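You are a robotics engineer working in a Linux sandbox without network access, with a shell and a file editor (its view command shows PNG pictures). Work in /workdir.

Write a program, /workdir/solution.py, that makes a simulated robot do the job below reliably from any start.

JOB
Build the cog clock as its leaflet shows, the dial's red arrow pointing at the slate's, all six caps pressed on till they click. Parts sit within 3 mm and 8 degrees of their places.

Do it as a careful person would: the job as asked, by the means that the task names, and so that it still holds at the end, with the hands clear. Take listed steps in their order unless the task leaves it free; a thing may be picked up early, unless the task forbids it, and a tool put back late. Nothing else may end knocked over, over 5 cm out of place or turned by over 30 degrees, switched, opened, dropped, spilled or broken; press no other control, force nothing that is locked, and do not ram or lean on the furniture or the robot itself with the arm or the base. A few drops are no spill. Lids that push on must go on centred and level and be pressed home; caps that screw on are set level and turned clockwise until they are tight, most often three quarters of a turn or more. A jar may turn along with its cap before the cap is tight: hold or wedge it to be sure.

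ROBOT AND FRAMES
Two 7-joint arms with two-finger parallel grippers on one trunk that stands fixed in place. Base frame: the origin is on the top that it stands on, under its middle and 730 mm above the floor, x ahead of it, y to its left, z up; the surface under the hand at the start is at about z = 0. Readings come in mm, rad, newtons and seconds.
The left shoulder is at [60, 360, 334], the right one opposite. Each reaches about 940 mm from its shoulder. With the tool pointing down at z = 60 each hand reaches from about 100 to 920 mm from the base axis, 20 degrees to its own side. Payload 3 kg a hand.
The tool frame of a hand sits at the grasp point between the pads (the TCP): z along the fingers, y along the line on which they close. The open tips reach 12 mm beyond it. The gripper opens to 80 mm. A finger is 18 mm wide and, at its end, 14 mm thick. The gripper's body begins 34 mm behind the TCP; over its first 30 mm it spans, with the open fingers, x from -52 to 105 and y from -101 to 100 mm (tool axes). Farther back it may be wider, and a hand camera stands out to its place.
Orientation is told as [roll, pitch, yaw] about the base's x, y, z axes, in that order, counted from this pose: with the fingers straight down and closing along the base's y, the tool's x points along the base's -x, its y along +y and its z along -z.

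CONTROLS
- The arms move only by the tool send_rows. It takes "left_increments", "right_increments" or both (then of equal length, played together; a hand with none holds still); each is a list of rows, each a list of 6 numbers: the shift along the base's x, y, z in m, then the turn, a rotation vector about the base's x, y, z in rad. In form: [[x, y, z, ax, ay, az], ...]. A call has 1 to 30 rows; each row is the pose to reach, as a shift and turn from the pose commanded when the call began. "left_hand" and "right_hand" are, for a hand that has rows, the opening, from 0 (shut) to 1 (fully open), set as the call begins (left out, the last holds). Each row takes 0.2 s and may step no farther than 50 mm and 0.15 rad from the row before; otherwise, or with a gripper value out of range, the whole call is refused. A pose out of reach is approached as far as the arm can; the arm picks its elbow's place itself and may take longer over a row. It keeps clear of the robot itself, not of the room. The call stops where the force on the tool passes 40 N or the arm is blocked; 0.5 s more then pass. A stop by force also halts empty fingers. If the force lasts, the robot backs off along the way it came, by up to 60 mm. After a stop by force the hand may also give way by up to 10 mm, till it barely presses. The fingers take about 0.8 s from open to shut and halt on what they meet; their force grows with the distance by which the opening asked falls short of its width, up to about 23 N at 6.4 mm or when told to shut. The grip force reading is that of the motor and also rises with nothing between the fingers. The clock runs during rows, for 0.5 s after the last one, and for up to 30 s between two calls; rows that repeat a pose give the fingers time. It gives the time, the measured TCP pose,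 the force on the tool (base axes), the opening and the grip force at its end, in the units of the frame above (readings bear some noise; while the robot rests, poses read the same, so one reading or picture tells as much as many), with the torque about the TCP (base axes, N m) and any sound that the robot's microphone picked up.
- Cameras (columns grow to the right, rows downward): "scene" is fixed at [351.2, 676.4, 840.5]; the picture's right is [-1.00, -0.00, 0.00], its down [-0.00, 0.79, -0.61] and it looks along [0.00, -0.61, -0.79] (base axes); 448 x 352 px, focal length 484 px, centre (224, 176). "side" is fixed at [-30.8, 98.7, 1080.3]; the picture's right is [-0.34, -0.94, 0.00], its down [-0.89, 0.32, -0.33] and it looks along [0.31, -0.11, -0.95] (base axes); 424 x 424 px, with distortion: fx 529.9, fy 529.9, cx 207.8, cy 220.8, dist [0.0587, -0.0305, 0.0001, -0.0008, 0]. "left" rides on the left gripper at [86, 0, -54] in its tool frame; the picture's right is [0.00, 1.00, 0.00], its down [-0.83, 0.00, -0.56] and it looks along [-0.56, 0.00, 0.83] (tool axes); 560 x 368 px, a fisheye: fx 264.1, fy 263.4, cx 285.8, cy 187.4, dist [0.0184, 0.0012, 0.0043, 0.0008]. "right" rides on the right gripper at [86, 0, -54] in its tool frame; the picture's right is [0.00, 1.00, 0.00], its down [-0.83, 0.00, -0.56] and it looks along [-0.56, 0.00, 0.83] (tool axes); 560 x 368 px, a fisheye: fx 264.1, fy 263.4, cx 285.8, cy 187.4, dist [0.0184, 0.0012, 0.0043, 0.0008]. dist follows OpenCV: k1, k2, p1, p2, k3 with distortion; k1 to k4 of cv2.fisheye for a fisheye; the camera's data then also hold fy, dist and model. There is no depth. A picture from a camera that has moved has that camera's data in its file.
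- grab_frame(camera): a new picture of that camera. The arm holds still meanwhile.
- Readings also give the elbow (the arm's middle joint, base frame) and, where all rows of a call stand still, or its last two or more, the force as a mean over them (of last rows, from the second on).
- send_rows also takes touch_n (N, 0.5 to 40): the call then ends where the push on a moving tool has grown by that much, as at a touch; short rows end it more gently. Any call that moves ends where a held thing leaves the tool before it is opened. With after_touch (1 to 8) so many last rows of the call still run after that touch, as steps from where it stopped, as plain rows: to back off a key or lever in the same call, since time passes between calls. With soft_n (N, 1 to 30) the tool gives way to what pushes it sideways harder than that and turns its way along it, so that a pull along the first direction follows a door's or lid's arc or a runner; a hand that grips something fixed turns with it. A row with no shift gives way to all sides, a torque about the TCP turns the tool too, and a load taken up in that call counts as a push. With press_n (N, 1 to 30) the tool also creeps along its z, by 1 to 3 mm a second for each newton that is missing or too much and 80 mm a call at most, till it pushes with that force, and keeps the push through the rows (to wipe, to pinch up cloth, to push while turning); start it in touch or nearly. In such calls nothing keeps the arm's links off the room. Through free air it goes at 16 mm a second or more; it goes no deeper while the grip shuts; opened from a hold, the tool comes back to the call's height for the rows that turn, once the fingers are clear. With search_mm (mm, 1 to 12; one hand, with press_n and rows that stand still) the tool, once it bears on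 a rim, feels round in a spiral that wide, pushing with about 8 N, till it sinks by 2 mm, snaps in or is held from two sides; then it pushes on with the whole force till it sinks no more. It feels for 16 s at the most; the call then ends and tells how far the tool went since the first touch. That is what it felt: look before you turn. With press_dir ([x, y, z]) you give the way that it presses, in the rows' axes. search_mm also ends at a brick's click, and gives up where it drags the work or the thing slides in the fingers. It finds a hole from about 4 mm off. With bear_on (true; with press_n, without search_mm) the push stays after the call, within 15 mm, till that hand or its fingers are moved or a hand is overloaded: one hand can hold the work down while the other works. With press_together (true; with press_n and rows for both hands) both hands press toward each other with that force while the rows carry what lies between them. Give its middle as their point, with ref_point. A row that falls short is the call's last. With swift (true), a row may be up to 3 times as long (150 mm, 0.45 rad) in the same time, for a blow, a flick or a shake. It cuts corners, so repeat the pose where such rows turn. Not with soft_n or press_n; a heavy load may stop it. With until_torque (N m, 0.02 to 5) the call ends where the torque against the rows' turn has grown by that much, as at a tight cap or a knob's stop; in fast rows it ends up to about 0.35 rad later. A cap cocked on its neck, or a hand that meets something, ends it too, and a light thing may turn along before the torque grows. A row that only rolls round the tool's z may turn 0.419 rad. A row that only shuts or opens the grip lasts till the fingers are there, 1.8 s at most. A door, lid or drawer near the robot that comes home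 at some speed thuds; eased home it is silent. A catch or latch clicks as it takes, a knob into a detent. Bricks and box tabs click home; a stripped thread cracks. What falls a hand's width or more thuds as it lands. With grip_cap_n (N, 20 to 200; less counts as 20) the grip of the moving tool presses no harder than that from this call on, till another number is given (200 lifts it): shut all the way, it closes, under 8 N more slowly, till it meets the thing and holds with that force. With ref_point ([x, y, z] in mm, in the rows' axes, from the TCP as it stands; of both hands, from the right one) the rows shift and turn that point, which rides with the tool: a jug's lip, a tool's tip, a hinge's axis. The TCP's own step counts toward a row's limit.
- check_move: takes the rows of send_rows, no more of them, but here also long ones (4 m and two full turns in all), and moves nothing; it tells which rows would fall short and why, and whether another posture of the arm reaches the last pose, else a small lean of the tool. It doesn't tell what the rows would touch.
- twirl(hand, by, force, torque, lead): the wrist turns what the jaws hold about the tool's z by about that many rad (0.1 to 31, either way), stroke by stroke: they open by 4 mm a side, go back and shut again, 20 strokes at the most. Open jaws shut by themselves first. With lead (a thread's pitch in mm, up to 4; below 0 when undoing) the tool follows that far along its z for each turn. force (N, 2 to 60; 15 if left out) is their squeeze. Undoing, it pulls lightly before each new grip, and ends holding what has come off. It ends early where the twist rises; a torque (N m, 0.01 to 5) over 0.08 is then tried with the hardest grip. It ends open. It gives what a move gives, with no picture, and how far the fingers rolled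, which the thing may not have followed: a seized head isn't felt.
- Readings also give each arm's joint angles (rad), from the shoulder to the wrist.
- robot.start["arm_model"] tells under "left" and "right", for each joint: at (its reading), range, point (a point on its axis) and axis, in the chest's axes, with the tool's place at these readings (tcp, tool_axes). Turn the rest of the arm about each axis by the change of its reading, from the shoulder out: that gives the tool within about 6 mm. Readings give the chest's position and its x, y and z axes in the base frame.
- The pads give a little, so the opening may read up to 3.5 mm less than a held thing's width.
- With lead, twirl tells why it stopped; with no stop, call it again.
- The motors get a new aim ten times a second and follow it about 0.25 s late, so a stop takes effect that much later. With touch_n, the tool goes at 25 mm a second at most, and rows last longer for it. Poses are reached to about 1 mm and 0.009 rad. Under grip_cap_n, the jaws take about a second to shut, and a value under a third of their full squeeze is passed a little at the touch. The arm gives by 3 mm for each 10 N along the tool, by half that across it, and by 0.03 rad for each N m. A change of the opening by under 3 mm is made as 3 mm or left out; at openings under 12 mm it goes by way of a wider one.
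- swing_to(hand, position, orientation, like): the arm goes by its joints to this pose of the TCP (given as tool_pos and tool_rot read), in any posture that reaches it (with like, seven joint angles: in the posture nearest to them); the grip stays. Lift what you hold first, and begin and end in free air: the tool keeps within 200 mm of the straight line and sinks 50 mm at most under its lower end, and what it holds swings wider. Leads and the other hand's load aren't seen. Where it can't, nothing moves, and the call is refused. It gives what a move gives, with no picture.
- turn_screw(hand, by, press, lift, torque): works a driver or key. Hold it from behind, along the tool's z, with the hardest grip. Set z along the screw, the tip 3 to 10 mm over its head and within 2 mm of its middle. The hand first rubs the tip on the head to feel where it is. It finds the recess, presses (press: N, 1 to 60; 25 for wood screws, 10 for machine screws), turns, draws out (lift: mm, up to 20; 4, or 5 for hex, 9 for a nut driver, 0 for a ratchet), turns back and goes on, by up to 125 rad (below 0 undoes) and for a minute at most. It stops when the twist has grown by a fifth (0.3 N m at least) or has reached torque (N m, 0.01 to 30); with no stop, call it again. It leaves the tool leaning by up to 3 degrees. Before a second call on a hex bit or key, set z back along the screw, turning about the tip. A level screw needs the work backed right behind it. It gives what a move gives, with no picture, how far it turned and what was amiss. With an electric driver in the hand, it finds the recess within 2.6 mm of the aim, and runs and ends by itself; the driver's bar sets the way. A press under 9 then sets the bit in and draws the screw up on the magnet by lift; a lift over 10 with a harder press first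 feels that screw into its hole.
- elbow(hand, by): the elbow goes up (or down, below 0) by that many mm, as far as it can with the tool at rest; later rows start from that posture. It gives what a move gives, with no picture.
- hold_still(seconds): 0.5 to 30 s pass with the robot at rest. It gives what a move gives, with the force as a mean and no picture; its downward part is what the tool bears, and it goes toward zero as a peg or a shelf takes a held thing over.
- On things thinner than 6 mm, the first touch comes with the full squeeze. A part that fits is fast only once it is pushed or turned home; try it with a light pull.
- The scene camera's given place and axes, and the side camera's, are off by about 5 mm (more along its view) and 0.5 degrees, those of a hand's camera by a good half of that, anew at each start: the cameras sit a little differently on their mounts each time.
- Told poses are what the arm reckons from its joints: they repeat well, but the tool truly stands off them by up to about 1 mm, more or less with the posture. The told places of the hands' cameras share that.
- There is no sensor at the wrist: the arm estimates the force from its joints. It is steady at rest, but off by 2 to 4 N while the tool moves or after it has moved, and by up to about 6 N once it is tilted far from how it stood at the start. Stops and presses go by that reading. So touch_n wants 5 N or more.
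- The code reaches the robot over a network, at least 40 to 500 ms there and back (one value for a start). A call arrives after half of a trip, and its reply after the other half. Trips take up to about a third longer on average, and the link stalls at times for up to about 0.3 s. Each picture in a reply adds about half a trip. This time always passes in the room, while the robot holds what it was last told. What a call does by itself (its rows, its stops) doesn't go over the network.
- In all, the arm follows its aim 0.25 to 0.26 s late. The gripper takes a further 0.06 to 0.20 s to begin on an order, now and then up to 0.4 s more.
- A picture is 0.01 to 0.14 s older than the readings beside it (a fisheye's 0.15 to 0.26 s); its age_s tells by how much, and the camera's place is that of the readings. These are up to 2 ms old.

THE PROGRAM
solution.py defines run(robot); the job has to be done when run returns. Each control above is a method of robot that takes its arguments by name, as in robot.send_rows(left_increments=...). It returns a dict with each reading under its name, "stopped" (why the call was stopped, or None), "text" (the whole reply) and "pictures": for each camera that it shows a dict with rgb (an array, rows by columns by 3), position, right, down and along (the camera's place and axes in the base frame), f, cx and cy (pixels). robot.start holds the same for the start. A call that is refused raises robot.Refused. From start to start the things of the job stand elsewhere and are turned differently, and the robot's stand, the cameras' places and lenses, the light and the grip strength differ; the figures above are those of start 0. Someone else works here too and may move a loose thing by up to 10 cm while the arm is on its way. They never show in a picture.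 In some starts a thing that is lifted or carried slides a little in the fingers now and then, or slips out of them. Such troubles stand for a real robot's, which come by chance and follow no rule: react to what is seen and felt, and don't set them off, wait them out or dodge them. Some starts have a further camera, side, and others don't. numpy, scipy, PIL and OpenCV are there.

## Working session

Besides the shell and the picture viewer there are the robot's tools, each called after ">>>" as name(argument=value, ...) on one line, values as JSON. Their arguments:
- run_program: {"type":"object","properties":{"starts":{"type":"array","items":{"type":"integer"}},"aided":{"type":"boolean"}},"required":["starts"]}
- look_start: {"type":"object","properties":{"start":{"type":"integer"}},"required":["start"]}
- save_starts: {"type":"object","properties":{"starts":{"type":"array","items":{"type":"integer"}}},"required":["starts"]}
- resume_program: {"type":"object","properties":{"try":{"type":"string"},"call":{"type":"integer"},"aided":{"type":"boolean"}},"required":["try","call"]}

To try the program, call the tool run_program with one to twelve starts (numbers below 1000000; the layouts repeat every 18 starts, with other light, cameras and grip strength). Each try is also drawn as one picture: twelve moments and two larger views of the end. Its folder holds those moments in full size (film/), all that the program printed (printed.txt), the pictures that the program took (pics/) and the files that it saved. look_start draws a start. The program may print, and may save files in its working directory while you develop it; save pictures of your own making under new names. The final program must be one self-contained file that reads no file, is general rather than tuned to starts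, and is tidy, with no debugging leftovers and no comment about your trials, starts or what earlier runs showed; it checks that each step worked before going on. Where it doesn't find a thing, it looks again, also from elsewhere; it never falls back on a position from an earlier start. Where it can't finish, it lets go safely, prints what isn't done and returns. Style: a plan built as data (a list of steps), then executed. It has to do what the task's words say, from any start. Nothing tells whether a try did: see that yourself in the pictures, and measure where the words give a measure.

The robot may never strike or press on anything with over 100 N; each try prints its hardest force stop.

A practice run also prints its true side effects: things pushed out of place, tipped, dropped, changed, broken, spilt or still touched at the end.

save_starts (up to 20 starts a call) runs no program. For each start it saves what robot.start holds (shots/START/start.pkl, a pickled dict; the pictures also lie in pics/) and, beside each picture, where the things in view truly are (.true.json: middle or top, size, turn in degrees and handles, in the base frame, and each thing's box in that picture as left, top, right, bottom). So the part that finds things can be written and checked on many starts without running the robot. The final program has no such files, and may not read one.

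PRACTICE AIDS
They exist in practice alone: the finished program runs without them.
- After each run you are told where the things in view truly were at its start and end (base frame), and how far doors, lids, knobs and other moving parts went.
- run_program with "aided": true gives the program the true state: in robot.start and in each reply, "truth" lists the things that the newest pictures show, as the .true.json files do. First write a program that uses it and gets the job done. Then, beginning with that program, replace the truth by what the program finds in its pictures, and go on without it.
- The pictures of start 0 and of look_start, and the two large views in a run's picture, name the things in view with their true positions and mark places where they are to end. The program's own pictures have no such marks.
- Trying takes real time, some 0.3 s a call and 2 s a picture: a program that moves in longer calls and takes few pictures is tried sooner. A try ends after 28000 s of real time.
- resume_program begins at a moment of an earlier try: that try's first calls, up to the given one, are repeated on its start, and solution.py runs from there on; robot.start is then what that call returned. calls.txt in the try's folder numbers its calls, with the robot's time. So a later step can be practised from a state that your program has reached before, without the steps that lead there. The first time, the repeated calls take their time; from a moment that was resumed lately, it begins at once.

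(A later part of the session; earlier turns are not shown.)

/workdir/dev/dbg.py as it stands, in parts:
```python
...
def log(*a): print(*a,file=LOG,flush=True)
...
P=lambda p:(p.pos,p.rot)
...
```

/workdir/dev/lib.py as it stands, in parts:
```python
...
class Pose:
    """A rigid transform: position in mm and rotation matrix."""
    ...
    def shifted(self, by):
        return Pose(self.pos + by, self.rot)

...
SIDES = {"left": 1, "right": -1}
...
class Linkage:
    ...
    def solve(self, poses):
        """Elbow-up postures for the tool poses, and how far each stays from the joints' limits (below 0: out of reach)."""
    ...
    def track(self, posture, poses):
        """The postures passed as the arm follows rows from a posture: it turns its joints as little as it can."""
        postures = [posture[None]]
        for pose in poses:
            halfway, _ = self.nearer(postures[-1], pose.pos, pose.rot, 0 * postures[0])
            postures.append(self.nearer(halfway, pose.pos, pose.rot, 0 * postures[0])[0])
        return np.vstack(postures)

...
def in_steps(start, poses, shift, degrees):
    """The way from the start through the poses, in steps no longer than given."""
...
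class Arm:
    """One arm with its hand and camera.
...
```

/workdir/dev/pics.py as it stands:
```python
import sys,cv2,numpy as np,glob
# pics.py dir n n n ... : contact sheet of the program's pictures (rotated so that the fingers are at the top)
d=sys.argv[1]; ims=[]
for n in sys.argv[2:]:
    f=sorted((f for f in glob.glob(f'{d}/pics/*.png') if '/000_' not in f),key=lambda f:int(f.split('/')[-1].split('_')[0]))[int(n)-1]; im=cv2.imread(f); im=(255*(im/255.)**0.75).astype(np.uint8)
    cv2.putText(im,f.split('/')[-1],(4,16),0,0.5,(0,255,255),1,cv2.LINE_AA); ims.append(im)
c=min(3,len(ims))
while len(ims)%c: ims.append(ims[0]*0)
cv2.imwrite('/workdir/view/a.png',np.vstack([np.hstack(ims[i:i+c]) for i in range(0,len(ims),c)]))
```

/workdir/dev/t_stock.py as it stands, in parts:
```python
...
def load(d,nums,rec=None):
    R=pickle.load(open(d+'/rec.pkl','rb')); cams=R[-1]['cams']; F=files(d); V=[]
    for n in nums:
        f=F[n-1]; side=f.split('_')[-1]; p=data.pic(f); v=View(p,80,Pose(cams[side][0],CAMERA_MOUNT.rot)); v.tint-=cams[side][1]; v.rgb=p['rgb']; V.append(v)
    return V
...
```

```bash
cd /workdir; awk '/STEP .* minute hand/{p=1} p' runs/067_start1428/log.txt | head -24 | cut -c1-200; echo; python - <<'EOF'
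import glob,re
for f in sorted(glob.glob('runs/067_*/log.txt')):
    L=open(f).read().split('\n'); step=''
    for i,l in enumerate(L):
        if l.startswith('STEP'): step=' '.join(l.split()[2:-4])
        if 'TROUBLE' in l and 'jammed' in l:
            j=i
            while not L[j].startswith(' take'): j-=1
            print(f[9:18],step); print('\n'.join(x[:175] for x in L[j:i] if 'touch' not in x))
EOF
```

```text
STEP 1099 minute hand centre t 1408 cpu 114
 take 1112 minute hand 88 ('left', 14.0, 'hub', [-0.2, 0.0, 10.4], 'tilt', 0, 'yaw', -25, 'j', [0.5, 0.0, 2.2]) p151 sh0.64 d[0.5, 0.7] 1s
  load 1117 p152 firm sh0.34 net11 d[-0.5, -0.0, 0.0] r[0.0, -0.2] e[0.6, -0.5, -1.1] tilt 0/0 ey -0.3 | -18
  slate sh0.87 d[-0.3, 0.5, -0.2] yaw 0.6 tilt 0.2
  entry 1122 True nudge,brink (0, 0) [-0.3, 0.7] at [0.8, 1.2] depth 5.0 left
  bottom 1125 -0.4
  load 1126 p153 firm sh0.07 net-99 d[-1.2, -0.4, -0.1] r[-0.0, 1.2] e[2.1, 5.7, 13.2] tilt 43/58 ey 8.8 | SLID sh0.09 net-53 d[1.2, 0.0, -1.3] r[43.0, -0.4]
  seated 1128 -0.4 
  slate sh0.87 d[-0.1, -0.3, -0.1] yaw 0.6 tilt 0.2
  confirm 1129 p154 sh0.29 d[0.0, -0.5, 0.3] dyaw -19.4 f127 minute hand e[3.6, 0.9, 1.8] tilt 0/56 ey -12.8
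  slate sh0.86 d[-0.1, -1.6, 1.9] yaw 0.3 tilt 0.1
  confirm 1141 p155 sh0.22 d[0.0, 0.1, 0.3] dyaw 0.3 f38 minute hand e[1.6, 5.1, 3.7] tilt 0/56 ey 6.6
  slate sh0.87 d[0.1, 1.6, -0.1] yaw 0.6 tilt 0.2
  confirm 1141 p155 sh0.69 d[0.0, -0.1, -0.2] dyaw -3.2 f60 dial e[1.2, 1.0, -0.3] tilt 0/0 ey 1.4
  slate sh0.87 d[-0.0, 0.0, -0.1] yaw 0.6 tilt 0.2
  confirm 1141 p155 sh0.70 d[-0.1, -0.2, -0.4] dyaw -2.8 f66 hour hand e[1.1, 1.1, -1.1] tilt 0/0 ey 0.3
  TROUBLE the minute hand does not sit right
  pre-grasp p156 sh0.20 d[4.6, 1.0]
  TROUBLE the minute hand does not show where it was
 examine 1160 p158 [416.2, -118.6, 79.8] 10 -> None 2s
 stock 1230 3 slate [416.6, -118.1, 24.0] 0.4
 examine 1248 p173 [529.2, -207.3, 5.0] 10 -> None 3s
 stock 1316 5 slate [416.7, -118.0, 24.0] 0.4
 examine 1329 p188 [179.3, 85.7, 5.0] 10 -> ('cap', [182.6, 85.8, 6.0], 'e[1.7, 0.8, 0.0] tilt 0/0 ey 0.0') 4s

start1371 small brass wheel upper right
 take 508 small brass wheel 72 ('left', 14.8, 'hub', [0.2, -0.0, 13.0], 'tilt', 12, 'yaw', 157, 'j', [0.2, 0.0, 2.6]) p70 sh0.62 d[-0.1, -0.1] 1s
  load 513 p71 firm sh0.65 net74 d[-1.5, -0.0, -0.1] r[-0.1, -1.4] e[-0.9, 0.3, -1.0] tilt 1/0 ey 1.1 | -11
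  slate sh0.77 d[2.2, -0.6, -0.2] yaw -90.2 tilt 0.4
  entry 518 True nudge,brink (0, 0) [0.3, 0.3] at [3.0, -0.0] depth 3.8 left
  bottom 521 13.1
  load 522 p72 firm sh0.21 net-46 d[0.6, 0.1, 0.1] r[-0.0, 0.0] e[0.4, -1.9, 0.7] tilt 30/27 ey 2.8 | SLID sh0.60 net52 d[-0.2, -0.0, -2.3] r[-29.9, 0.8]
start1466 short spacer right
 take 388 short spacer 96 ('left', 15.1, 'hub', [0.3, -0.0, 10.8], 'tilt', 12, 'yaw', -146, 'j', [0.3, 0.1, 2.6]) p53 sh0.53 d[0.4, -0.1] 0s
  load 394 p54 firm sh0.67 net49 d[-1.1, -0.0, 0.0] r[0.1, 0.0] e[-1.9, 0.1, -1.6] tilt 0/0 ey 0.0 | 0
  slate sh0.72 d[1.1, -0.1, 0.4] yaw -87.7 tilt 0.2
  entry 399 False nudge,brink (0, 0) [0.0, 0.5] at [2.5, 0.7] depth 2.5 left
  load 401 p55 firm sh0.43 net1 d[-1.1, -0.1, -0.1] r[-0.0, 0.0] e[-3.7, -0.1, -2.3] tilt 10/11 ey 0.0 | SLID sh0.62 net31 d[-2.4, -0.2, 0.7] r[-10.8, 0.0]
  slate sh0.73 d[-0.1, -0.0, 0.4] yaw -87.7 tilt 0.2
  load 403 p56 firm sh0.77 net64 d[-0.1, 0.0, 0.1] r[0.1, -0.0] e[-4.1, 0.8, -2.4] tilt 0/1 ey 0.0 | -6
  slate sh0.73 d[-0.2, 0.2, -0.1] yaw -87.6 tilt 0.3
  entry 408 True nudge,brink (-1, 0) [-0.8, 0.4] at [-0.3, -0.3] depth 3.6 left
  bottom 411 17.1
  load 412 p57 firm sh0.51 net17 d[-1.8, 0.1, -0.1] r[-0.0, -0.0] e[-5.3, 0.5, -3.2] tilt 0/8 ey 0.0 | -4
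start1466 copper wheel left
 take 547 copper wheel 72 ('left', 14.4, 'hub', [-0.5, -0.0, 13.3], 'tilt', 12, 'yaw', 146, 'j', [0.2, -0.0, 2.7]) p72 sh0.55 d[-0.5, -0.1] 1s
  load 552 p73 firm sh0.47 net32 d[-1.0, -0.0, -0.1] r[0.0, -0.5] e[-1.5, 0.7, -1.3] tilt 0/1 ey 0.9 | -17
  slate sh0.82 d[-0.3, -0.8, 0.1] yaw -87.9 tilt 0.2
  entry 557 True nudge,brink (0, 0) [-0.0, -0.3] at [1.8, -0.8] depth 3.6 left
  bottom 560 12.8
  load 561 p74 firm sh0.11 net-99 d[-0.3, -0.1, -0.0] r[-0.0, -1.8] e[-2.2, 1.3, -2.0] tilt 29/27 ey 4.2 | SLID sh0.40 net6 d[-1.9, -0.0, -0.6] r[-29.5, -1.1]
start1466 minute hand centre
 take 1164 minute hand 88 ('right', 14.0, 'hub', [-0.5, 0.0, 11.1], 'tilt', 12, 'yaw', 36, 'j', [0.4, 0.0, 2.4]) p141 sh0.65 d[-0.4, 1.0] 1s
  load 1169 p142 firm sh0.40 net5 d[-1.9, -0.2, -0.0] r[-0.0, 0.4] e[-1.5, 1.1, -0.7] tilt 0/0 ey -0.3 | -19
  slate sh0.89 d[-0.6, 0.5, 1.2] yaw -87.8 tilt 0.2
  entry 1173 True nudge,brink (0, 0) [0.0, -0.4] at [-0.1, -0.8] depth 4.4 right
  bottom 1175 -0.6
  load 1176 p143 firm sh0.27 net-31 d[-0.3, -0.2, 0.0] r[0.0, 0.3] e[-0.3, -0.1, 1.0] tilt 17/0 ey -0.1 | SLID sh0.32 net-18 d[1.9, -0.0, 4.5] r[17.2, 0.3]
start1485 short spacer left
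 take 319 short spacer 96 ('right', 14.5, 'hub', [0.7, 0.0, 12.8], 'tilt', 25, 'yaw', -14, 'j', [0.5, 0.1, 2.2]) p41 sh0.78 d[0.4, 0.2] 1s
  load 325 p42 firm sh0.45 net17 d[-0.0, 0.0, 0.0] r[0.0, -0.0] e[0.3, 2.2, 0.6] tilt 0/0 ey 0.0 | -8
  slate sh0.94 d[-0.8, 0.0, 1.2] yaw -90.2 tilt 0.3
  entry 330 True nudge,brink (0, 0) [0.0, -0.7] at [-0.4, 0.5] depth 3.9 right
  bottom 333 21.0
  load 334 p43 firm sh0.38 net9 d[-0.9, 0.0, -0.0] r[-0.0, -0.0] e[-0.3, 2.7, -0.4] tilt 0/9 ey 0.0 | 5
start1503 minute hand centre
 take 1716 minute hand 82 ('left', 13.9, 'hub', [-0.0, -0.0, 13.2], 'tilt', 12, 'yaw', 147, 'j', [0.3, 0.4, 2.6]) p185 sh0.63 d[-0.1, 0.0] 1s
  load 1721 p186 firm sh0.35 net-15 d[-1.7, 0.1, -0.0] r[0.0, -1.1] e[-2.4, -1.1, -1.2] tilt 0/0 ey -0.3 | -19
  slate sh0.87 d[0.4, -0.7, 0.3] yaw -90.7 tilt 0.4
  entry 1725 True nudge,brink (0, 0) [0.3, -0.2] at [0.9, -0.3] depth 3.4 left
  bottom 1728 9.4
  load 1729 p187 firm sh0.16 net-53 d[-0.7, 0.1, -0.0] r[-0.0, -0.6] e[-3.4, -0.2, -1.1] tilt 23/26 ey -1.3 | SLID sh0.24 net-37 d[-2.7, 0.0, -1.1] r[-22.9, 1.0]
start1538 small brass wheel upper right
 take 599 small brass wheel 72 ('right', 14.8, 'hub', [0.3, 0.0, 10.3], 'tilt', 0, 'yaw', 88, 'j', [0.7, 0.1, 1.7]) p83 sh0.58 d[0.1, -0.3] 1s
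  load 604 p84 firm sh0.13 net-55 d[-0.3, -0.1, -0.0] r[0.0, -1.0] e[0.5, 0.8, 1.2] tilt 2/1 ey 1.0 | SLID sh0.60 net46 d[1.5, -0.1, 3.1] r[1.8, -1.0]
  slate sh0.78 d[0.8, -0.7, 1.1] yaw -87.7 tilt 0.4
  entry 609 False nudge,brink (0, 0) [-0.5, -0.0] at [-0.7, 0.2] depth 0.9 right
  load 611 p85 firm sh0.54 net44 d[-0.5, -0.1, 0.0] r[0.1, 0.2] e[1.5, 0.0, 0.8] tilt 0/4 ey 0.4 | 7
  slate sh0.83 d[0.1, 0.2, 1.1] yaw -87.7 tilt 0.5
  entry 614 True nudge,brink (-1, 0) [-0.8, -0.1] at [-0.0, -0.4] depth 6.8 right
  bottom 617 12.3
  load 618 p86 firm sh0.38 net1 d[0.1, 0.1, 0.0] r[0.1, 1.5] e[1.5, 0.4, -0.0] tilt 10/10 ey 1.5 | SLID sh0.67 net68 d[0.1, 0.2, 0.4] r[10.4, -1.1]
```

```bash
cd /workdir; sed -n 176,190p runs/067_start1536/log.txt | cut -c1-220; python - <<'EOF'
import pickle,numpy as np
M=pickle.load(open('runs/067_start1536/moves.pkl','rb'))
for n,side,q,poses,q2,end in M:
    if 835<n<875: print(n,side,np.round(q,2),'->',np.round(q2,2),np.round(end[0],1),len(poses),np.round(end[1][:,2],2))
EOF
sed -n 845,865p runs/067_start1536/calls.txt | tr '\n' ';'; sed -n '1,/^class Arm/p' dev/src/40_linkage.py
```

```text
  slate sh0.79 d[0.3, 0.2, 0.6] yaw 0.2 tilt 0.3
  confirm 802 p104 sh0.87 d[0.0, 0.0, 0.7] dyaw 0.0 f283 cap tilt 0
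  # 809 send_rows {'press_n': 18} [493.4, -99.9, 69.9] F [-6.0, 5.6, 16.9] w 0.0  ['heard: snap']
STEP 811 cap upper right t 1049 cpu 98
 examine 830 p106 [503.6, -503.0, 5.0] 10 -> None 1s
 examine 850 p108 [176.6, 157.4, 5.0] 10 -> ('cap', [179.8, 157.0, 6.0], 'tilt 0') 2s
  ELBOW left 250 [177.3, 156.8, 19.7] [0.9, 0.2, -0.1, 2.9, -2.1, 0.2, -0.1]
  # 859 send_rows {'left_hand': 0.0} [176.5, 157.3, 24.0] F [1.0, 0.9, -0.1] w 0.0 the force on the tool passed its limit at 80 N (the readings are from after the stop) 
  TROUBLE the fingers did not close squarely on the cap
 examine 869 p111 [179.8, 157.0, 6.0] 10 -> ('cap', [180.0, 153.7, 6.0], 'tilt 0') 2s
 take 879 cap 6 ('left', 14.3, 'hub', [0.3, 0.0, 14.0], 'tilt', 12, 'yaw', 180, 'j', [0.1, -0.1, 2.9]) p112 sh0.72 d[-0.2, -0.4] 1s
  load 884 p113 firm sh0.59 net22 d[-1.1, -0.0, -0.0] r[0.0, 0.0] tilt 0 | -8
  slate sh0.94 d[0.3, -0.3, 0.5] yaw 0.2 tilt 0.2
  entry 888 True nudge,brink (0, 0) [-0.8, -0.4] at [-0.7, -0.2] depth 4.2 left
  bottom 889 1.3
840 left [ 0.56 -0.08  0.04  2.7   0.44  1.28  0.29] -> [0.61 0.28 0.01 2.65 0.53 1.02 0.14] [230.  158.1  53.6] 6 [-0.75  0.   -0.66]
845 left [0.61 0.33 0.02 2.64 0.55 0.98 0.13] -> [ 0.59 -0.07 -0.    2.7   0.44  1.29  0.29] [229.1 157.5 160.4] 6 [-0.75  0.   -0.67]
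848 left [ 0.81 -0.17 -0.09  2.73 -0.01  1.02  0.03] -> [0.92 0.04 0.04 2.85 0.17 0.69 0.11] [203.3 135.3  72.1] 7 [-0.32  0.27 -0.91]
853 left [0.92 0.1  0.04 2.84 0.18 0.64 0.1 ] -> [ 0.91  0.07 -0.05  2.98 -1.85  0.17 -0.42] [170.7 156.6  49.4] 23 [ 0.21  0.01 -0.98]
864 left [ 0.98  0.01 -0.14  3.02 -1.74  0.16 -0.54] -> [ 0.99  0.4   0.05  2.47 -0.02  1.11  0.01] [206.1 110.7  41. ] 20 [-0.37  0.64 -0.67]
868 left [ 0.99  0.4   0.05  2.47 -0.02  1.11  0.01] -> [ 0.98  0.11  0.06  2.82 -0.03  0.66  0.01] [197.9 126.4  57.5] 7 [-0.21  0.37 -0.9 ]
872 left [ 0.98  0.11  0.06  2.82 -0.03  0.66  0.01] -> [ 0.92  0.08 -0.06  2.97 -1.86  0.16 -0.43] [170.9 154.4  48.2] 21 [ 0.2   0.   -0.98]
845 1086.7 s send_rows;846 1088.0 s swing_to;847 1088.1 s check_move;848 1089.9 s send_rows;849 1091.4 s send_rows;850 1091.5 s grab_frame;851 1094.6 s send_rows;852 1094.8 s check_move;853 1099.7 s send_rows;854 1100.9 s send_rows;855 1101.0 s grab_frame;856 1101.1 s check_move;857 1102.1 s send_rows;858 1104.4 s send_rows;859 1105.8 s send_rows;860 1107.4 s send_rows;861 1108.4 s send_rows;862 1109.3 s send_rows;863 1109.7 s check_move;864 1114.1 s send_rows;865 1115.9 s send_rows;# ---------------------------------------------------------------- the arms

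SIDES = {"left": 1, "right": -1}
CLICK = "snap"
SHUT = 5.0


class Linkage:
    """The joints of one arm. Methods take a stack of postures, one row of seven angles each."""

    REST = np.array([0, 0.2, 0, 2.3, 0, 0.65, 0])
    RADII = np.array([58, 58, 62, 50, 58, 52, 58, 50])
    ELBOW_REACH = 400.0

    def __init__(self, model, chest):
        self.zero, self.limits = np.array(model["at"]), np.array(model["range"])
        self.points, self.axes = chest @ model["point"], unit(np.array(model["axis"])) @ chest.rot.T
        self.tool = chest @ Pose(model["tcp"], Rotation.from_matrix(np.array(model["tool_axes"]).T).as_matrix())

    def chain(self, postures):
        """The joints' points and axes, and the tool's position and rotation."""
        rot, shift = np.tile(np.eye(3), (len(postures), 1, 1)), np.zeros((len(postures), 3))
        points, axes = [], []
        for point, axis, change in zip(self.points, self.axes, (postures - self.zero).T):
            points.append(rot @ point + shift)
            axes.append(rot @ axis)
            rot = rot @ Rotation.from_rotvec(np.outer(change, axis)).as_matrix()
            shift = points[-1] - rot @ point
        return np.stack(points, 1), np.stack(axes, 1), rot @ self.tool.pos + shift, rot @ self.tool.rot

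    def poses(self, postures):
        return [Pose(*pair) for pair in zip(*self.chain(postures)[2:])]

    def nearer(self, postures, pos, rot, bias):
        """The postures after a step toward the tool's aims, as near to the bias as it can be, and how far off they were."""
        points, axes, tip, now = self.chain(postures)
        error = np.c_[(pos - tip) / 300, Rotation.from_matrix(rot @ now.transpose(0, 2, 1)).as_rotvec()]
        slope = np.concatenate([np.cross(axes, tip[:, None] - points) / 300, axes], 2)
        inverse = slope @ np.linalg.inv(slope.transpose(0, 2, 1) @ slope + 2e-3 * np.eye(6))
        step = bias + np.einsum("nij,nj->ni", inverse, error - np.einsum("nij,ni->nj", slope, bias))
        return np.clip(postures + np.clip(step, -0.4, 0.4), *self.limits.T), np.linalg.norm(error, axis=1)

    def solve(self, poses):
        """Elbow-up postures for the tool poses, and how far each stays from the joints' limits (below 0: out of reach)."""
        pos, rot = np.array([p.pos for p in poses]), np.array([p.rot for p in poses])
        wrist = pos - 207 * rot[:, :, 2] - self.points[0]
        postures = np.tile(self.REST, (len(poses), 1))
        postures[:, 0] = np.sign(self.axes[0, 2]) * np.arctan2(wrist[:, 1], wrist[:, 0])
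        _, axes, _, now = self.chain(postures)
        twist = (Rotation.from_matrix(rot @ now.transpose(0, 2, 1)).as_rotvec() * axes[:, 6]).sum(1)
        middle = self.limits[6].mean()
        postures[:, 6] = middle + wrap(twist - middle, 2 * np.pi)
        for round_ in range(25):
            postures, error = self.nearer(postures, pos, rot, -0.3 * postures * [0, 0, round_ < 18, 0, 0, 0, 0])
        return postures, np.where(error < 0.005, self.slack(postures), -1)

    def track(self, posture, poses):
        """The postures passed as the arm follows rows from a posture: it turns its joints as little as it can."""
        postures = [posture[None]]
        for pose in poses:
            halfway, _ = self.nearer(postures[-1], pose.pos, pose.rot, 0 * postures[0])
            postures.append(self.nearer(halfway, pose.pos, pose.rot, 0 * postures[0])[0])
        return np.vstack(postures)

    def slack(self, postures):
        return np.minimum(postures - self.limits[:, 0], self.limits[:, 1] - postures).min(axis=1)

    def balls(self, postures):
        """The centres of balls of RADII that cover the arm from the elbow to the hand."""
        points, axes, tip, rot = self.chain(postures)
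        elbow, wrist, hinge, aside, ahead = points[:, 3], points[:, 5], axes[:, 3], axes[:, 5], rot[:, :, 2]
        forearm = axes[:, 4] * ((elbow - wrist) * axes[:, 4]).sum(axis=1, keepdims=True)
        return np.stack([elbow - 55 * hinge, elbow + 55 * hinge, wrist + 0.68 * forearm, wrist + 0.33 * forearm + 60 * aside,
                         wrist, wrist + 80 * aside, tip - 235 * ahead, tip - 150 * ahead], 1)


def in_steps(start, poses, shift, degrees):
    """The way from the start through the poses, in steps no longer than given."""
    steps = []
    for before, pose in zip([start, *poses], poses):
        count = int(max(np.divide(before.gap(pose), (shift, degrees))) + 0.999)
        steps += [before.toward(pose, (i + 1) / count) for i in range(count)]
    return steps


class Arm:
```

```bash
cd /workdir/dev; cat > t_a.py <<'EOF'
from plain import *
class Rb: start=pickle.load(open('/workdir/shots/6/start.pkl','rb'))
arms={s:Arm(Rb,s) for s in SIDES}; print(arms['left'].linkage.limits.T.round(2))
M=pickle.load(open('/workdir/runs/067_start1536/moves.pkl','rb'))
for n,side,q,poses,q2,end in M:
    if n in(853,872):
        L=arms[side].linkage; P=[Pose(*p) for p in poses]; print(L.solve([P[-1],P[-1].shifted(30*P[-1].axis)])[0].round(2)); print(L.track(q,in_steps(P[0],P[1:],40,10))[-5:].round(2))
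rows=[]
for f in sorted(glob.glob('/workdir/runs/06[27]_*/moves.pkl')):
    for n,side,q,poses,q2,end in pickle.load(open(f,'rb')):
        if q2[5]<0.3 and end[0][2]<110:
            s=arms[side].linkage.solve([Pose(*end)])[0][0]; print(f[14:27],n,side,q2.round(2),s.round(2)[[2,4,5]],end[0].round())
EOF
python t_a.py
```

```text
[[-2.86 -1.73 -2.86  0.1  -2.86 -0.58 -3.65]
 [ 2.86  1.73  2.86  3.04  2.86  3.12  2.08]]
[[ 0.77  0.07  0.08  2.98 -1.84  0.17 -0.43]
 [ 0.71  0.23  0.15  2.89 -2.09  0.22 -0.18]]
[[ 0.97  0.07 -0.09  2.96 -1.44  0.25 -0.34]
 [ 0.97  0.07 -0.1   2.97 -1.54  0.23 -0.37]
 [ 0.96  0.07 -0.1   2.97 -1.64  0.2  -0.39]
 [ 0.96  0.07 -0.1   2.98 -1.74  0.18 -0.41]
 [ 0.96  0.07 -0.1   2.98 -1.85  0.16 -0.42]]
[[ 0.78  0.08  0.08  2.97 -1.86  0.17 -0.44]
 [ 0.72  0.24  0.14  2.88 -2.1   0.22 -0.19]]
[[ 0.99  0.08 -0.09  2.94 -1.45  0.26 -0.36]
 [ 0.99  0.08 -0.1   2.95 -1.55  0.23 -0.38]
 [ 0.98  0.08 -0.1   2.96 -1.65  0.21 -0.4 ]
 [ 0.98  0.08 -0.11  2.97 -1.76  0.18 -0.41]
 [ 0.97  0.08 -0.11  2.97 -1.86  0.16 -0.42]]
062_start1009 65 right [0.52 0.14 0.32 2.72 0.6  0.26 1.36] [0.02 0.71 0.29] [333. -65.  86.]
062_start1009 75 right [0.5  0.16 0.34 2.71 0.64 0.25 1.32] [0.02 0.77 0.28] [334. -66.  80.]
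062_start1009 257 left [ 1.23  0.11 -0.05  2.88  1.72  0.14  0.76] [-0.04  1.72  0.13] [220. 125.  56.]
062_start1009 894 left [ 1.13  0.4   0.22  2.58  0.39  0.28 -2.37] [0.06 0.57 0.32] [140. -40.  15.]
062_start1030 65 right [0.51 0.19 0.26 2.66 0.62 0.18 1.7 ] [0.03 0.74 0.22] [381. -72.  86.]
062_start1030 76 right [0.5  0.22 0.28 2.66 0.65 0.16 1.67] [0.04 0.8  0.2 ] [380. -73.  79.]
062_start1030 240 left [ 0.34  0.24  0.16  2.61 -0.56  0.13 -2.36] [-0.05 -0.31  0.1 ] [446. 107.  90.]
062_start1030 241 left [-0.11  0.39  0.5   2.64 -0.88 -0.2  -3.13] [ 0.56 -0.71 -0.2 ] [414.  70.  89.]
062_start1030 251 left [-0.05  0.38  0.45  2.64 -0.91 -0.22 -3.1 ] [ 0.52 -0.72 -0.21] [413.  70.  89.]
062_start1030 254 left [ 0.41  0.25  0.28  2.63  0.07  0.11 -1.72] [0.06 0.4  0.13] [403.  61.  81.]
062_start1030 787 right [0.37 0.03 0.03 2.82 0.01 0.29 1.08] [0.   0.01 0.29] [ 401. -217.   98.]
062_start1030 820 right [ 0.4   0.04  0.    2.81 -0.02  0.29  0.76] [-0.   -0.02  0.29] [ 402. -214.   96.]
062_start1030 950 left [ 1.34  0.7   0.08  2.01  0.32  0.29 -1.04] [0.07 0.34 0.29] [ 157. -249.   15.]
062_start1050 331 right [0.07 0.06 0.   2.78 0.   0.3  0.77] [0.   0.   0.29] [ 440. -332.   94.]
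062_start1050 349 right [-0.02  0.32  0.43  2.5  -0.57  0.2  -2.39] [ 0.   -0.    0.16] [ 489. -123.   90.]
062_start1050 350 right [-0.01  0.35  0.44  2.48 -0.72  0.18 -2.58] [-0.   -0.02  0.11] [488. -99.  90.]
062_start1050 361 right [-0.02  0.35  0.45  2.48 -0.73  0.18 -2.57] [-0.   -0.03  0.11] [486. -98.  89.]
062_start1050 582 right [ 0.55  0.12  0.2   2.73 -0.09  0.28  0.56] [-0.   -0.    0.28] [347. -85.  86.]
062_start1050 588 right [ 0.54  0.12  0.21  2.74 -0.08  0.29  0.57] [-0.   -0.    0.29] [346. -87.  88.]
062_start1050 681 left [ 0.91  0.09 -0.05  2.97 -1.91  0.17 -0.38] [ 0.09 -1.9   0.18] [170. 157.  46.]
062_start1050 762 left [ 0.81  0.03 -0.03  2.83 -0.    0.28 -1.66] [-0.   -0.01  0.28] [320. 101.  94.]
062_start1050 815 right [-0.18  0.09 -0.21  2.9  -1.86  0.09 -0.77] [ 0.15 -1.85  0.12] [ 327. -403.   60.]
062_start1050 820 right [-0.25  0.24 -0.09  2.78 -2.2   0.11 -0.38] [ 0.1   0.54 -0.41] [ 331. -408.   30.]
062_start1050 858 right [0.23 0.23 0.37 2.64 0.47 0.25 1.41] [0.03 0.69 0.3 ] [ 412. -117.   74.]
062_start1071 209 right [ 0.94  0.61  0.56  2.17  0.98  0.02 -1.68] [0.32 1.27 0.14] [141. 232.  69.]
062_start1071 1562 left [ 0.39  0.02  0.04  2.85 -0.01  0.28  0.78] [-0.   -0.01  0.28] [387. 210.  94.]
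062_start1090 101 right [ 0.9   0.11 -0.08  2.75  0.03  0.28 -2.56] [-0.   -0.01  0.28] [329. -78.  85.]
062_start1090 111 right [ 0.96  0.14 -0.13  2.75  0.06  0.25 -2.57] [-0.   -0.02  0.25] [328. -78.  78.]
062_start1090 579 right [ 0.13  0.04 -0.03  2.81  0.    0.29  0.44] [-0.   -0.01  0.29] [ 431. -325.   94.]
062_start1090 632 left [ 0.33  0.43  0.04  2.46 -0.04  0.25  0.44] [0.   0.01 0.25] [499. 187.  28.]
062_start1113 240 right [ 1.25  0.63  0.08  2.1   0.37  0.28 -1.11] [0.08 0.38 0.28] [208. 216.  27.]
062_start1113 522 left [ 0.33  0.4   0.01  2.52 -0.    0.21  0.57] [0.   0.01 0.21] [486. 210.  28.]
062_start1113 631 left [ 0.83  0.11  0.04  2.75 -0.    0.28 -1.48] [0.   0.01 0.28] [310.  60.  86.]
062_start1113 638 left [ 0.82  0.11  0.05  2.75 -0.03  0.28 -1.46] [-0.   -0.01  0.28] [309.  61.  86.]
062_start1113 763 right [1.4  0.49 0.16 2.22 1.08 0.29 1.24] [0.12 1.1  0.3 ] [ 77. 199.  60.]
062_start1130 65 right [0.5  0.06 0.28 2.81 0.74 0.28 1.15] [0.01 0.78 0.29] [ 331. -116.   87.]
062_start1130 73 right [0.5  0.1  0.28 2.8  0.75 0.24 1.16] [0.01 0.82 0.26] [ 331. -116.   79.]
062_start1150 65 right [ 0.32  0.16  0.24  2.67 -0.77  0.26 -1.25] [-0.02 -0.66  0.23] [ 399. -111.   90.]
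062_start1150 66 right [ 0.36  0.16  0.33  2.72 -1.04  0.15 -1.71] [-0.04 -0.89  0.1 ] [330. -62.  86.]
062_start1150 76 right [ 0.38  0.19  0.3   2.7  -1.12  0.15 -1.63] [-0.06 -0.96  0.09] [328. -62.  79.]
062_start1150 513 right [ 0.48  0.22 -0.06  2.75  0.09  0.18 -0.19] [0.   0.02 0.18] [ 415. -210.   54.]
062_start1150 516 right [ 0.49  0.14 -0.08  2.76  0.06  0.24 -0.17] [0.   0.01 0.24] [ 415. -211.   76.]
062_start1150 1042 left [ 1.3   0.36  0.11  2.64  0.69  0.26 -2.54] [0.08 0.72 0.27] [130. -13.  15.]
062_start1160 61 right [0.62 0.17 0.28 2.7  0.65 0.16 1.77] [0.03 0.79 0.18] [339. -48.  87.]
062_start1160 72 right [0.63 0.2  0.28 2.7  0.69 0.13 1.76] [0.04 0.84 0.17] [338. -47.  79.]
062_start1160 137 right [1.23 0.45 0.28 2.28 0.98 0.27 1.29] [0.09 1.09 0.33] [105. 187.  72.]
062_start1160 143 right [1.21 0.59 0.32 2.2  1.02 0.2  1.22] [0.2  1.13 0.25] [ 95. 198.  29.]
062_start1160 486 left [ 0.46  0.14  0.28  2.79 -0.04  0.14 -3.44] [0.01 0.17 0.15] [343.  91.  80.]
062_start1160 495 left [ 0.41  0.1   0.33  2.81 -0.02  0.16 -3.45] [0.   0.14 0.17] [341.  93.  89.]
062_start1183 188 left [0.33 0.44 0.   2.44 0.01 0.26 1.71] [0.   0.01 0.27] [510. 203.  28.]
062_start1183 231 right [ 1.18  0.7   0.12  1.95  0.2   0.11 -0.45] [0.1  0.27 0.11] [257. 287.  60.]
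062_start1183 505 right [ 0.19  0.02  0.01  2.85 -0.01  0.27  1.26] [-0.   -0.01  0.27] [ 413. -287.   94.]
062_start1183 747 right [ 0.2   0.02  0.02  2.83 -0.02  0.3   0.93] [-0.   -0.01  0.3 ] [ 418. -279.   98.]
062_start1183 780 right [ 0.18  0.02  0.04  2.83 -0.    0.29  0.92] [-0.    0.    0.29] [ 418. -278.   97.]
062_start1183 1148 right [-0.35  0.14 -0.39  2.92 -1.93  0.08 -0.49] [ 0.1  -1.89  0.14] [ 272. -480.   46.]
062_start1183 1153 right [-0.47  0.3  -0.21  2.79 -2.25  0.1  -0.12] [ 0.03 -2.15  0.17] [ 273. -485.   15.]
062_start1205 65 right [ 0.49  0.02  0.53  2.9   1.19  0.1  -1.68] [-0.02  1.21  0.11] [ 280. -116.   87.]
062_start1205 75 right [ 0.46  0.06  0.56  2.88  1.25  0.07 -1.75] [-0.02  1.31  0.1 ] [ 280. -114.   80.]
062_start1205 550 left [0.51 0.39 0.   2.55 0.   0.2  0.54] [0.  0.  0.2] [445. 144.  28.]
062_start1213 158 right [ 0.67  0.1   0.13  2.78 -0.06  0.27  0.67] [-0.   -0.01  0.27] [321. -83.  84.]
062_start1213 167 right [ 0.66  0.13  0.13  2.77 -0.08  0.25  0.69] [-0.   -0.02  0.25] [323. -82.  78.]
062_start1213 185 left [ 0.18  0.07  0.02  2.77 -0.01  0.3  -1.88] [-0.  -0.   0.3] [438. 279.  94.]
062_start1213 333 left [ 1.04  0.06  0.04  2.78  0.01  0.29 -1.02] [0.   0.02 0.29] [239.  24.  94.]
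062_start1213 350 left [ 1.18  0.04 -0.09  2.92  1.39  0.14 -2.13] [-0.03  1.39  0.14] [247. 123.  72.]
062_start1213 356 left [ 1.17  0.26 -0.07  2.76  1.8   0.16 -2.52] [0.03 1.81 0.14] [246. 117.  28.]
062_start1213 466 right [ 0.41  0.04  0.01  2.82  0.02  0.28 -1.69] [0.   0.02 0.28] [ 399. -210.   94.]
062_start1213 1130 left [ 1.04  0.14  0.    2.79  0.    0.22 -1.57] [0.   0.01 0.22] [249.  36.  71.]
062_start1213 1136 left [ 1.03  0.31  0.01  2.76 -0.01  0.07 -1.56] [0.01 0.02 0.07] [249.  36.  26.]
067_start1352 368 right [ 0.33  0.28 -0.15  2.61  0.15  0.25 -0.38] [-0.   -0.01  0.25] [ 485. -296.   58.]
067_start1352 816 right [-0.54  0.08  0.48  2.92  1.73  0.09 -2.39] [-0.07  1.72  0.13] [ 321. -434.   60.]
067_start1352 876 right [-0.18  0.29  0.76  2.67  0.28  0.23 -1.71] [0.03 0.82 0.35] [ 392. -102.   74.]
067_start1371 66 right [0.48 0.13 0.39 2.74 0.69 0.19 1.55] [0.02 0.82 0.23] [331. -66.  87.]
067_start1371 78 right [0.46 0.17 0.42 2.74 0.75 0.15 1.51] [0.03 0.93 0.21] [330. -66.  79.]
067_start1371 391 right [ 0.51  0.06  0.01  2.79 -0.    0.3  -0.86] [-0.  -0.   0.3] [ 387. -171.   94.]
067_start1371 410 right [0.65 0.16 0.09 2.66 0.66 0.28 1.41] [0.02 0.69 0.29] [380. -85.  90.]
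067_start1371 421 right [0.65 0.16 0.1  2.66 0.67 0.27 1.42] [0.02 0.7  0.28] [380. -83.  89.]
067_start1371 492 left [ 0.5   0.06  0.04  2.79 -0.01  0.29 -1.54] [-0.   -0.01  0.29] [383. 166.  94.]
067_start1371 539 left [ 0.47  0.04 -0.    2.81 -0.    0.29 -0.93] [-0.   -0.01  0.29] [392. 194.  95.]
067_start1428 468 right [ 0.06  0.05 -0.    2.8   0.    0.29  1.8 ] [-0.   -0.    0.29] [ 434. -338.   94.]
067_start1428 487 right [-0.05  0.32  0.44  2.5  -0.56  0.23 -2.3 ] [-0.   -0.03  0.18] [ 492. -132.   89.]
067_start1428 488 right [-0.05  0.36  0.47  2.46 -0.74  0.19 -2.56] [-0.   -0.02  0.12] [ 491. -100.   90.]
067_start1428 500 right [-0.05  0.36  0.47  2.47 -0.76  0.19 -2.54] [-0.   -0.03  0.11] [ 488. -102.   88.]
067_start1428 938 right [-0.12  0.09  0.13  2.89  1.61  0.17  0.75] [-0.03  1.61  0.18] [ 347. -407.   60.]
067_start1466 62 right [0.63 0.17 0.28 2.7  0.68 0.14 1.76] [0.03 0.81 0.18] [339. -47.  86.]
067_start1466 74 right [0.63 0.2  0.28 2.69 0.71 0.12 1.74] [0.04 0.85 0.16] [338. -46.  79.]
067_start1466 376 left [-0.5   0.12  0.04  2.75 -0.01  0.27 -2.89] [0.   0.01 0.27] [410. 532.  83.]
067_start1466 436 right [ 0.53  0.03  0.    2.83 -0.    0.28 -1.56] [-0.    0.    0.28] [ 375. -175.   94.]
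067_start1466 1181 right [ 0.47  0.37 -0.48  2.61  0.36  0.22  1.23] [-0.05 -0.36  0.22] [ 482. -420.   45.]
067_start1485 487 right [0.52 0.11 0.32 2.75 0.68 0.22 1.49] [0.01 0.77 0.24] [334. -77.  90.]
067_start1485 498 right [0.53 0.11 0.32 2.76 0.7  0.21 1.48] [0.01 0.78 0.23] [334. -79.  89.]
067_start1485 1183 left [ 0.88  0.74  0.55  1.98  0.76  0.07 -1.53] [0.28 1.16 0.21] [ 191. -290.   68.]
067_start1503 217 right [ 0.86  0.64  0.63  2.23  0.68 -0.06 -1.37] [0.5  1.11 0.01] [139. 230.  70.]
067_start1503 937 left [ 0.94  0.74  0.48  1.94  0.79  0.18 -1.63] [0.19 1.12 0.31] [ 187. -297.   69.]
067_start1503 1361 right [-0.36  0.12 -0.03  2.88  0.02  0.15  0.89] [-0.   -0.    0.15] [ 377. -494.   62.]
067_start1503 1964 left [ 0.88  0.75  0.54  1.96  0.67  0.13 -1.51] [0.21 1.13 0.29] [ 187. -296.   69.]
067_start1503 2481 left [ 0.96  0.73  0.45  1.92  0.78  0.25 -1.67] [0.16 1.09 0.38] [ 188. -298.   68.]
067_start1503 2555 left [ 0.78  0.77  0.65  2.09  0.48 -0.08 -1.24] [ 0.59  0.95 -0.02] [ 177. -279.   68.]
067_start1503 2798 left [ 0.93  0.74  0.48  1.94  0.78  0.18 -1.63] [0.19 1.12 0.32] [ 187. -296.   69.]
067_start1503 2804 left [ 0.93  0.79  0.49  1.91  0.78  0.15 -1.64] [0.24 1.12 0.28] [ 186. -300.   49.]
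067_start1503 2870 left [ 0.79  0.76  0.64  2.09  0.48 -0.07 -1.24] [0.53 1.02 0.02] [ 176. -278.   69.]
067_start1536 353 right [ 0.11  0.06  0.    2.78  0.    0.3  -1.29] [0.  0.  0.3] [ 438. -317.   94.]
067_start1536 528 left [ 0.91  0.43 -0.08  2.24  0.28  0.28 -0.46] [0.02 0.15 0.27] [462. -61.  99.]
067_start1536 666 right [ 0.53  0.12  0.2   2.74 -0.08  0.28  0.55] [0.   0.01 0.28] [350. -89.  86.]
067_start1536 672 right [ 0.53  0.12  0.21  2.73 -0.09  0.3   0.55] [-0.   -0.01  0.3 ] [350. -88.  88.]
067_start1536 785 left [ 1.3   0.63 -0.44  2.13  0.03  0.13  0.68] [-0.14 -0.7   0.2 ] [490. -98.  76.]
067_start1536 853 left [ 0.91  0.07 -0.05  2.98 -1.85  0.17 -0.42] [ 0.07 -1.85  0.18] [171. 157.  49.]
067_start1536 872 left [ 0.92  0.08 -0.06  2.97 -1.86  0.16 -0.43] [ 0.08 -1.86  0.17] [171. 154.  48.]
067_start1536 877 left [ 0.97  0.24 -0.07  2.86 -2.13  0.18 -0.12] [ 0.14 -2.09  0.23] [176. 154.  20.]
067_start1536 922 right [-0.22  0.1  -0.17  2.88 -1.76  0.14 -0.74] [ 0.04 -1.75  0.16] [ 343. -420.   59.]
067_start1536 972 left [1.2  0.65 0.17 2.06 1.   0.25 1.37] [0.21 0.95 0.23] [ 199. -228.   28.]
067_start1536 1062 left [ 0.84  0.04 -0.05  2.81  0.04  0.29 -1.34] [0.   0.03 0.29] [323.  98.  95.]
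067_start1538 62 right [0.63 0.17 0.26 2.7  0.64 0.15 1.8 ] [0.03 0.77 0.18] [339. -47.  86.]
067_start1538 73 right [0.61 0.2  0.29 2.7  0.68 0.13 1.75] [0.04 0.84 0.16] [340. -48.  79.]
067_start1538 437 left [-0.55  0.14  0.05  2.73 -0.02  0.27 -2.93] [0.   0.   0.27] [411. 550.  83.]
```

```bash
cd /workdir; python - <<'EOF'
import glob,re,collections
C=collections.defaultdict(list)
for f in sorted(glob.glob('runs/0[456]*/log.txt')):
    for l in open(f):
        m=re.match(r" take \d+ cap \d+ \('\w+', ([\d.]+), 'hub', \[([-\d.]+), [-\d.]+, ([-\d.]+)\], 'tilt', (\d+)",l)
        if m and abs(float(m.group(2)))<2.5 and int(m.group(4))<27: C[(int(m.group(4))//10*12,round(float(m.group(3))))].append(float(m.group(1)))
for k in sorted(C): print(k,len(C[k]),round(min(C[k]),1),round(sum(C[k])/len(C[k]),1))
EOF
grep -h "passed its limit" runs/0[456]*/log.txt | cut -c1-150 | tail -20; python dev/pics.py runs/067_start1536 108 109 110
```

```text
(0, 8) 12 14.6 14.9
(0, 9) 5 14.7 15.0
(0, 10) 3 14.8 15.0
(0, 11) 4 14.8 15.0
(12, 1) 1 15.4 15.4
(12, 10) 41 14.6 14.8
(12, 11) 28 14.6 14.9
(12, 12) 2 14.8 15.0
(12, 14) 3 14.3 14.4
(24, 11) 62 14.6 14.8
(24, 12) 51 14.6 14.8
  # 471 send_rows {'press_n': 24} [330.4, -159.1, 60.6] F [-2.0, 0.3, 0.8] w 0.0 the force on the tool passed its limit at 40 N (the readings are from
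  # 573 send_rows {'press_n': 18} [330.3, -64.0, 60.9] F [-0.8, -0.1, 0.5] w 3.0 the force on the tool passed its limit at 40 N (the readings are from
  # 713 send_rows {'press_n': 18} [385.5, -78.7, 71.1] F [0.1, -2.1, -1.6] w 0.0 the force on the tool passed its limit at 40 N (the readings are from
  # 466 send_rows {} [306.5, -148.5, 73.3] F [0.6, -1.1, 1.8] w 80.1 the force on the tool passed its limit at 73 N (the readings are from after the s
  # 558 send_rows {'touch_n': 12} [344.4, 88.2, 65.5] F [1.0, -0.2, 1.0] w 14.8 the force on the tool passed its limit at 40 N (the readings are from 
  # 859 send_rows {'left_hand': 0.0} [176.5, 157.3, 24.0] F [1.0, 0.9, -0.1] w 0.0 the force on the tool passed its limit at 80 N (the readings are fr
```

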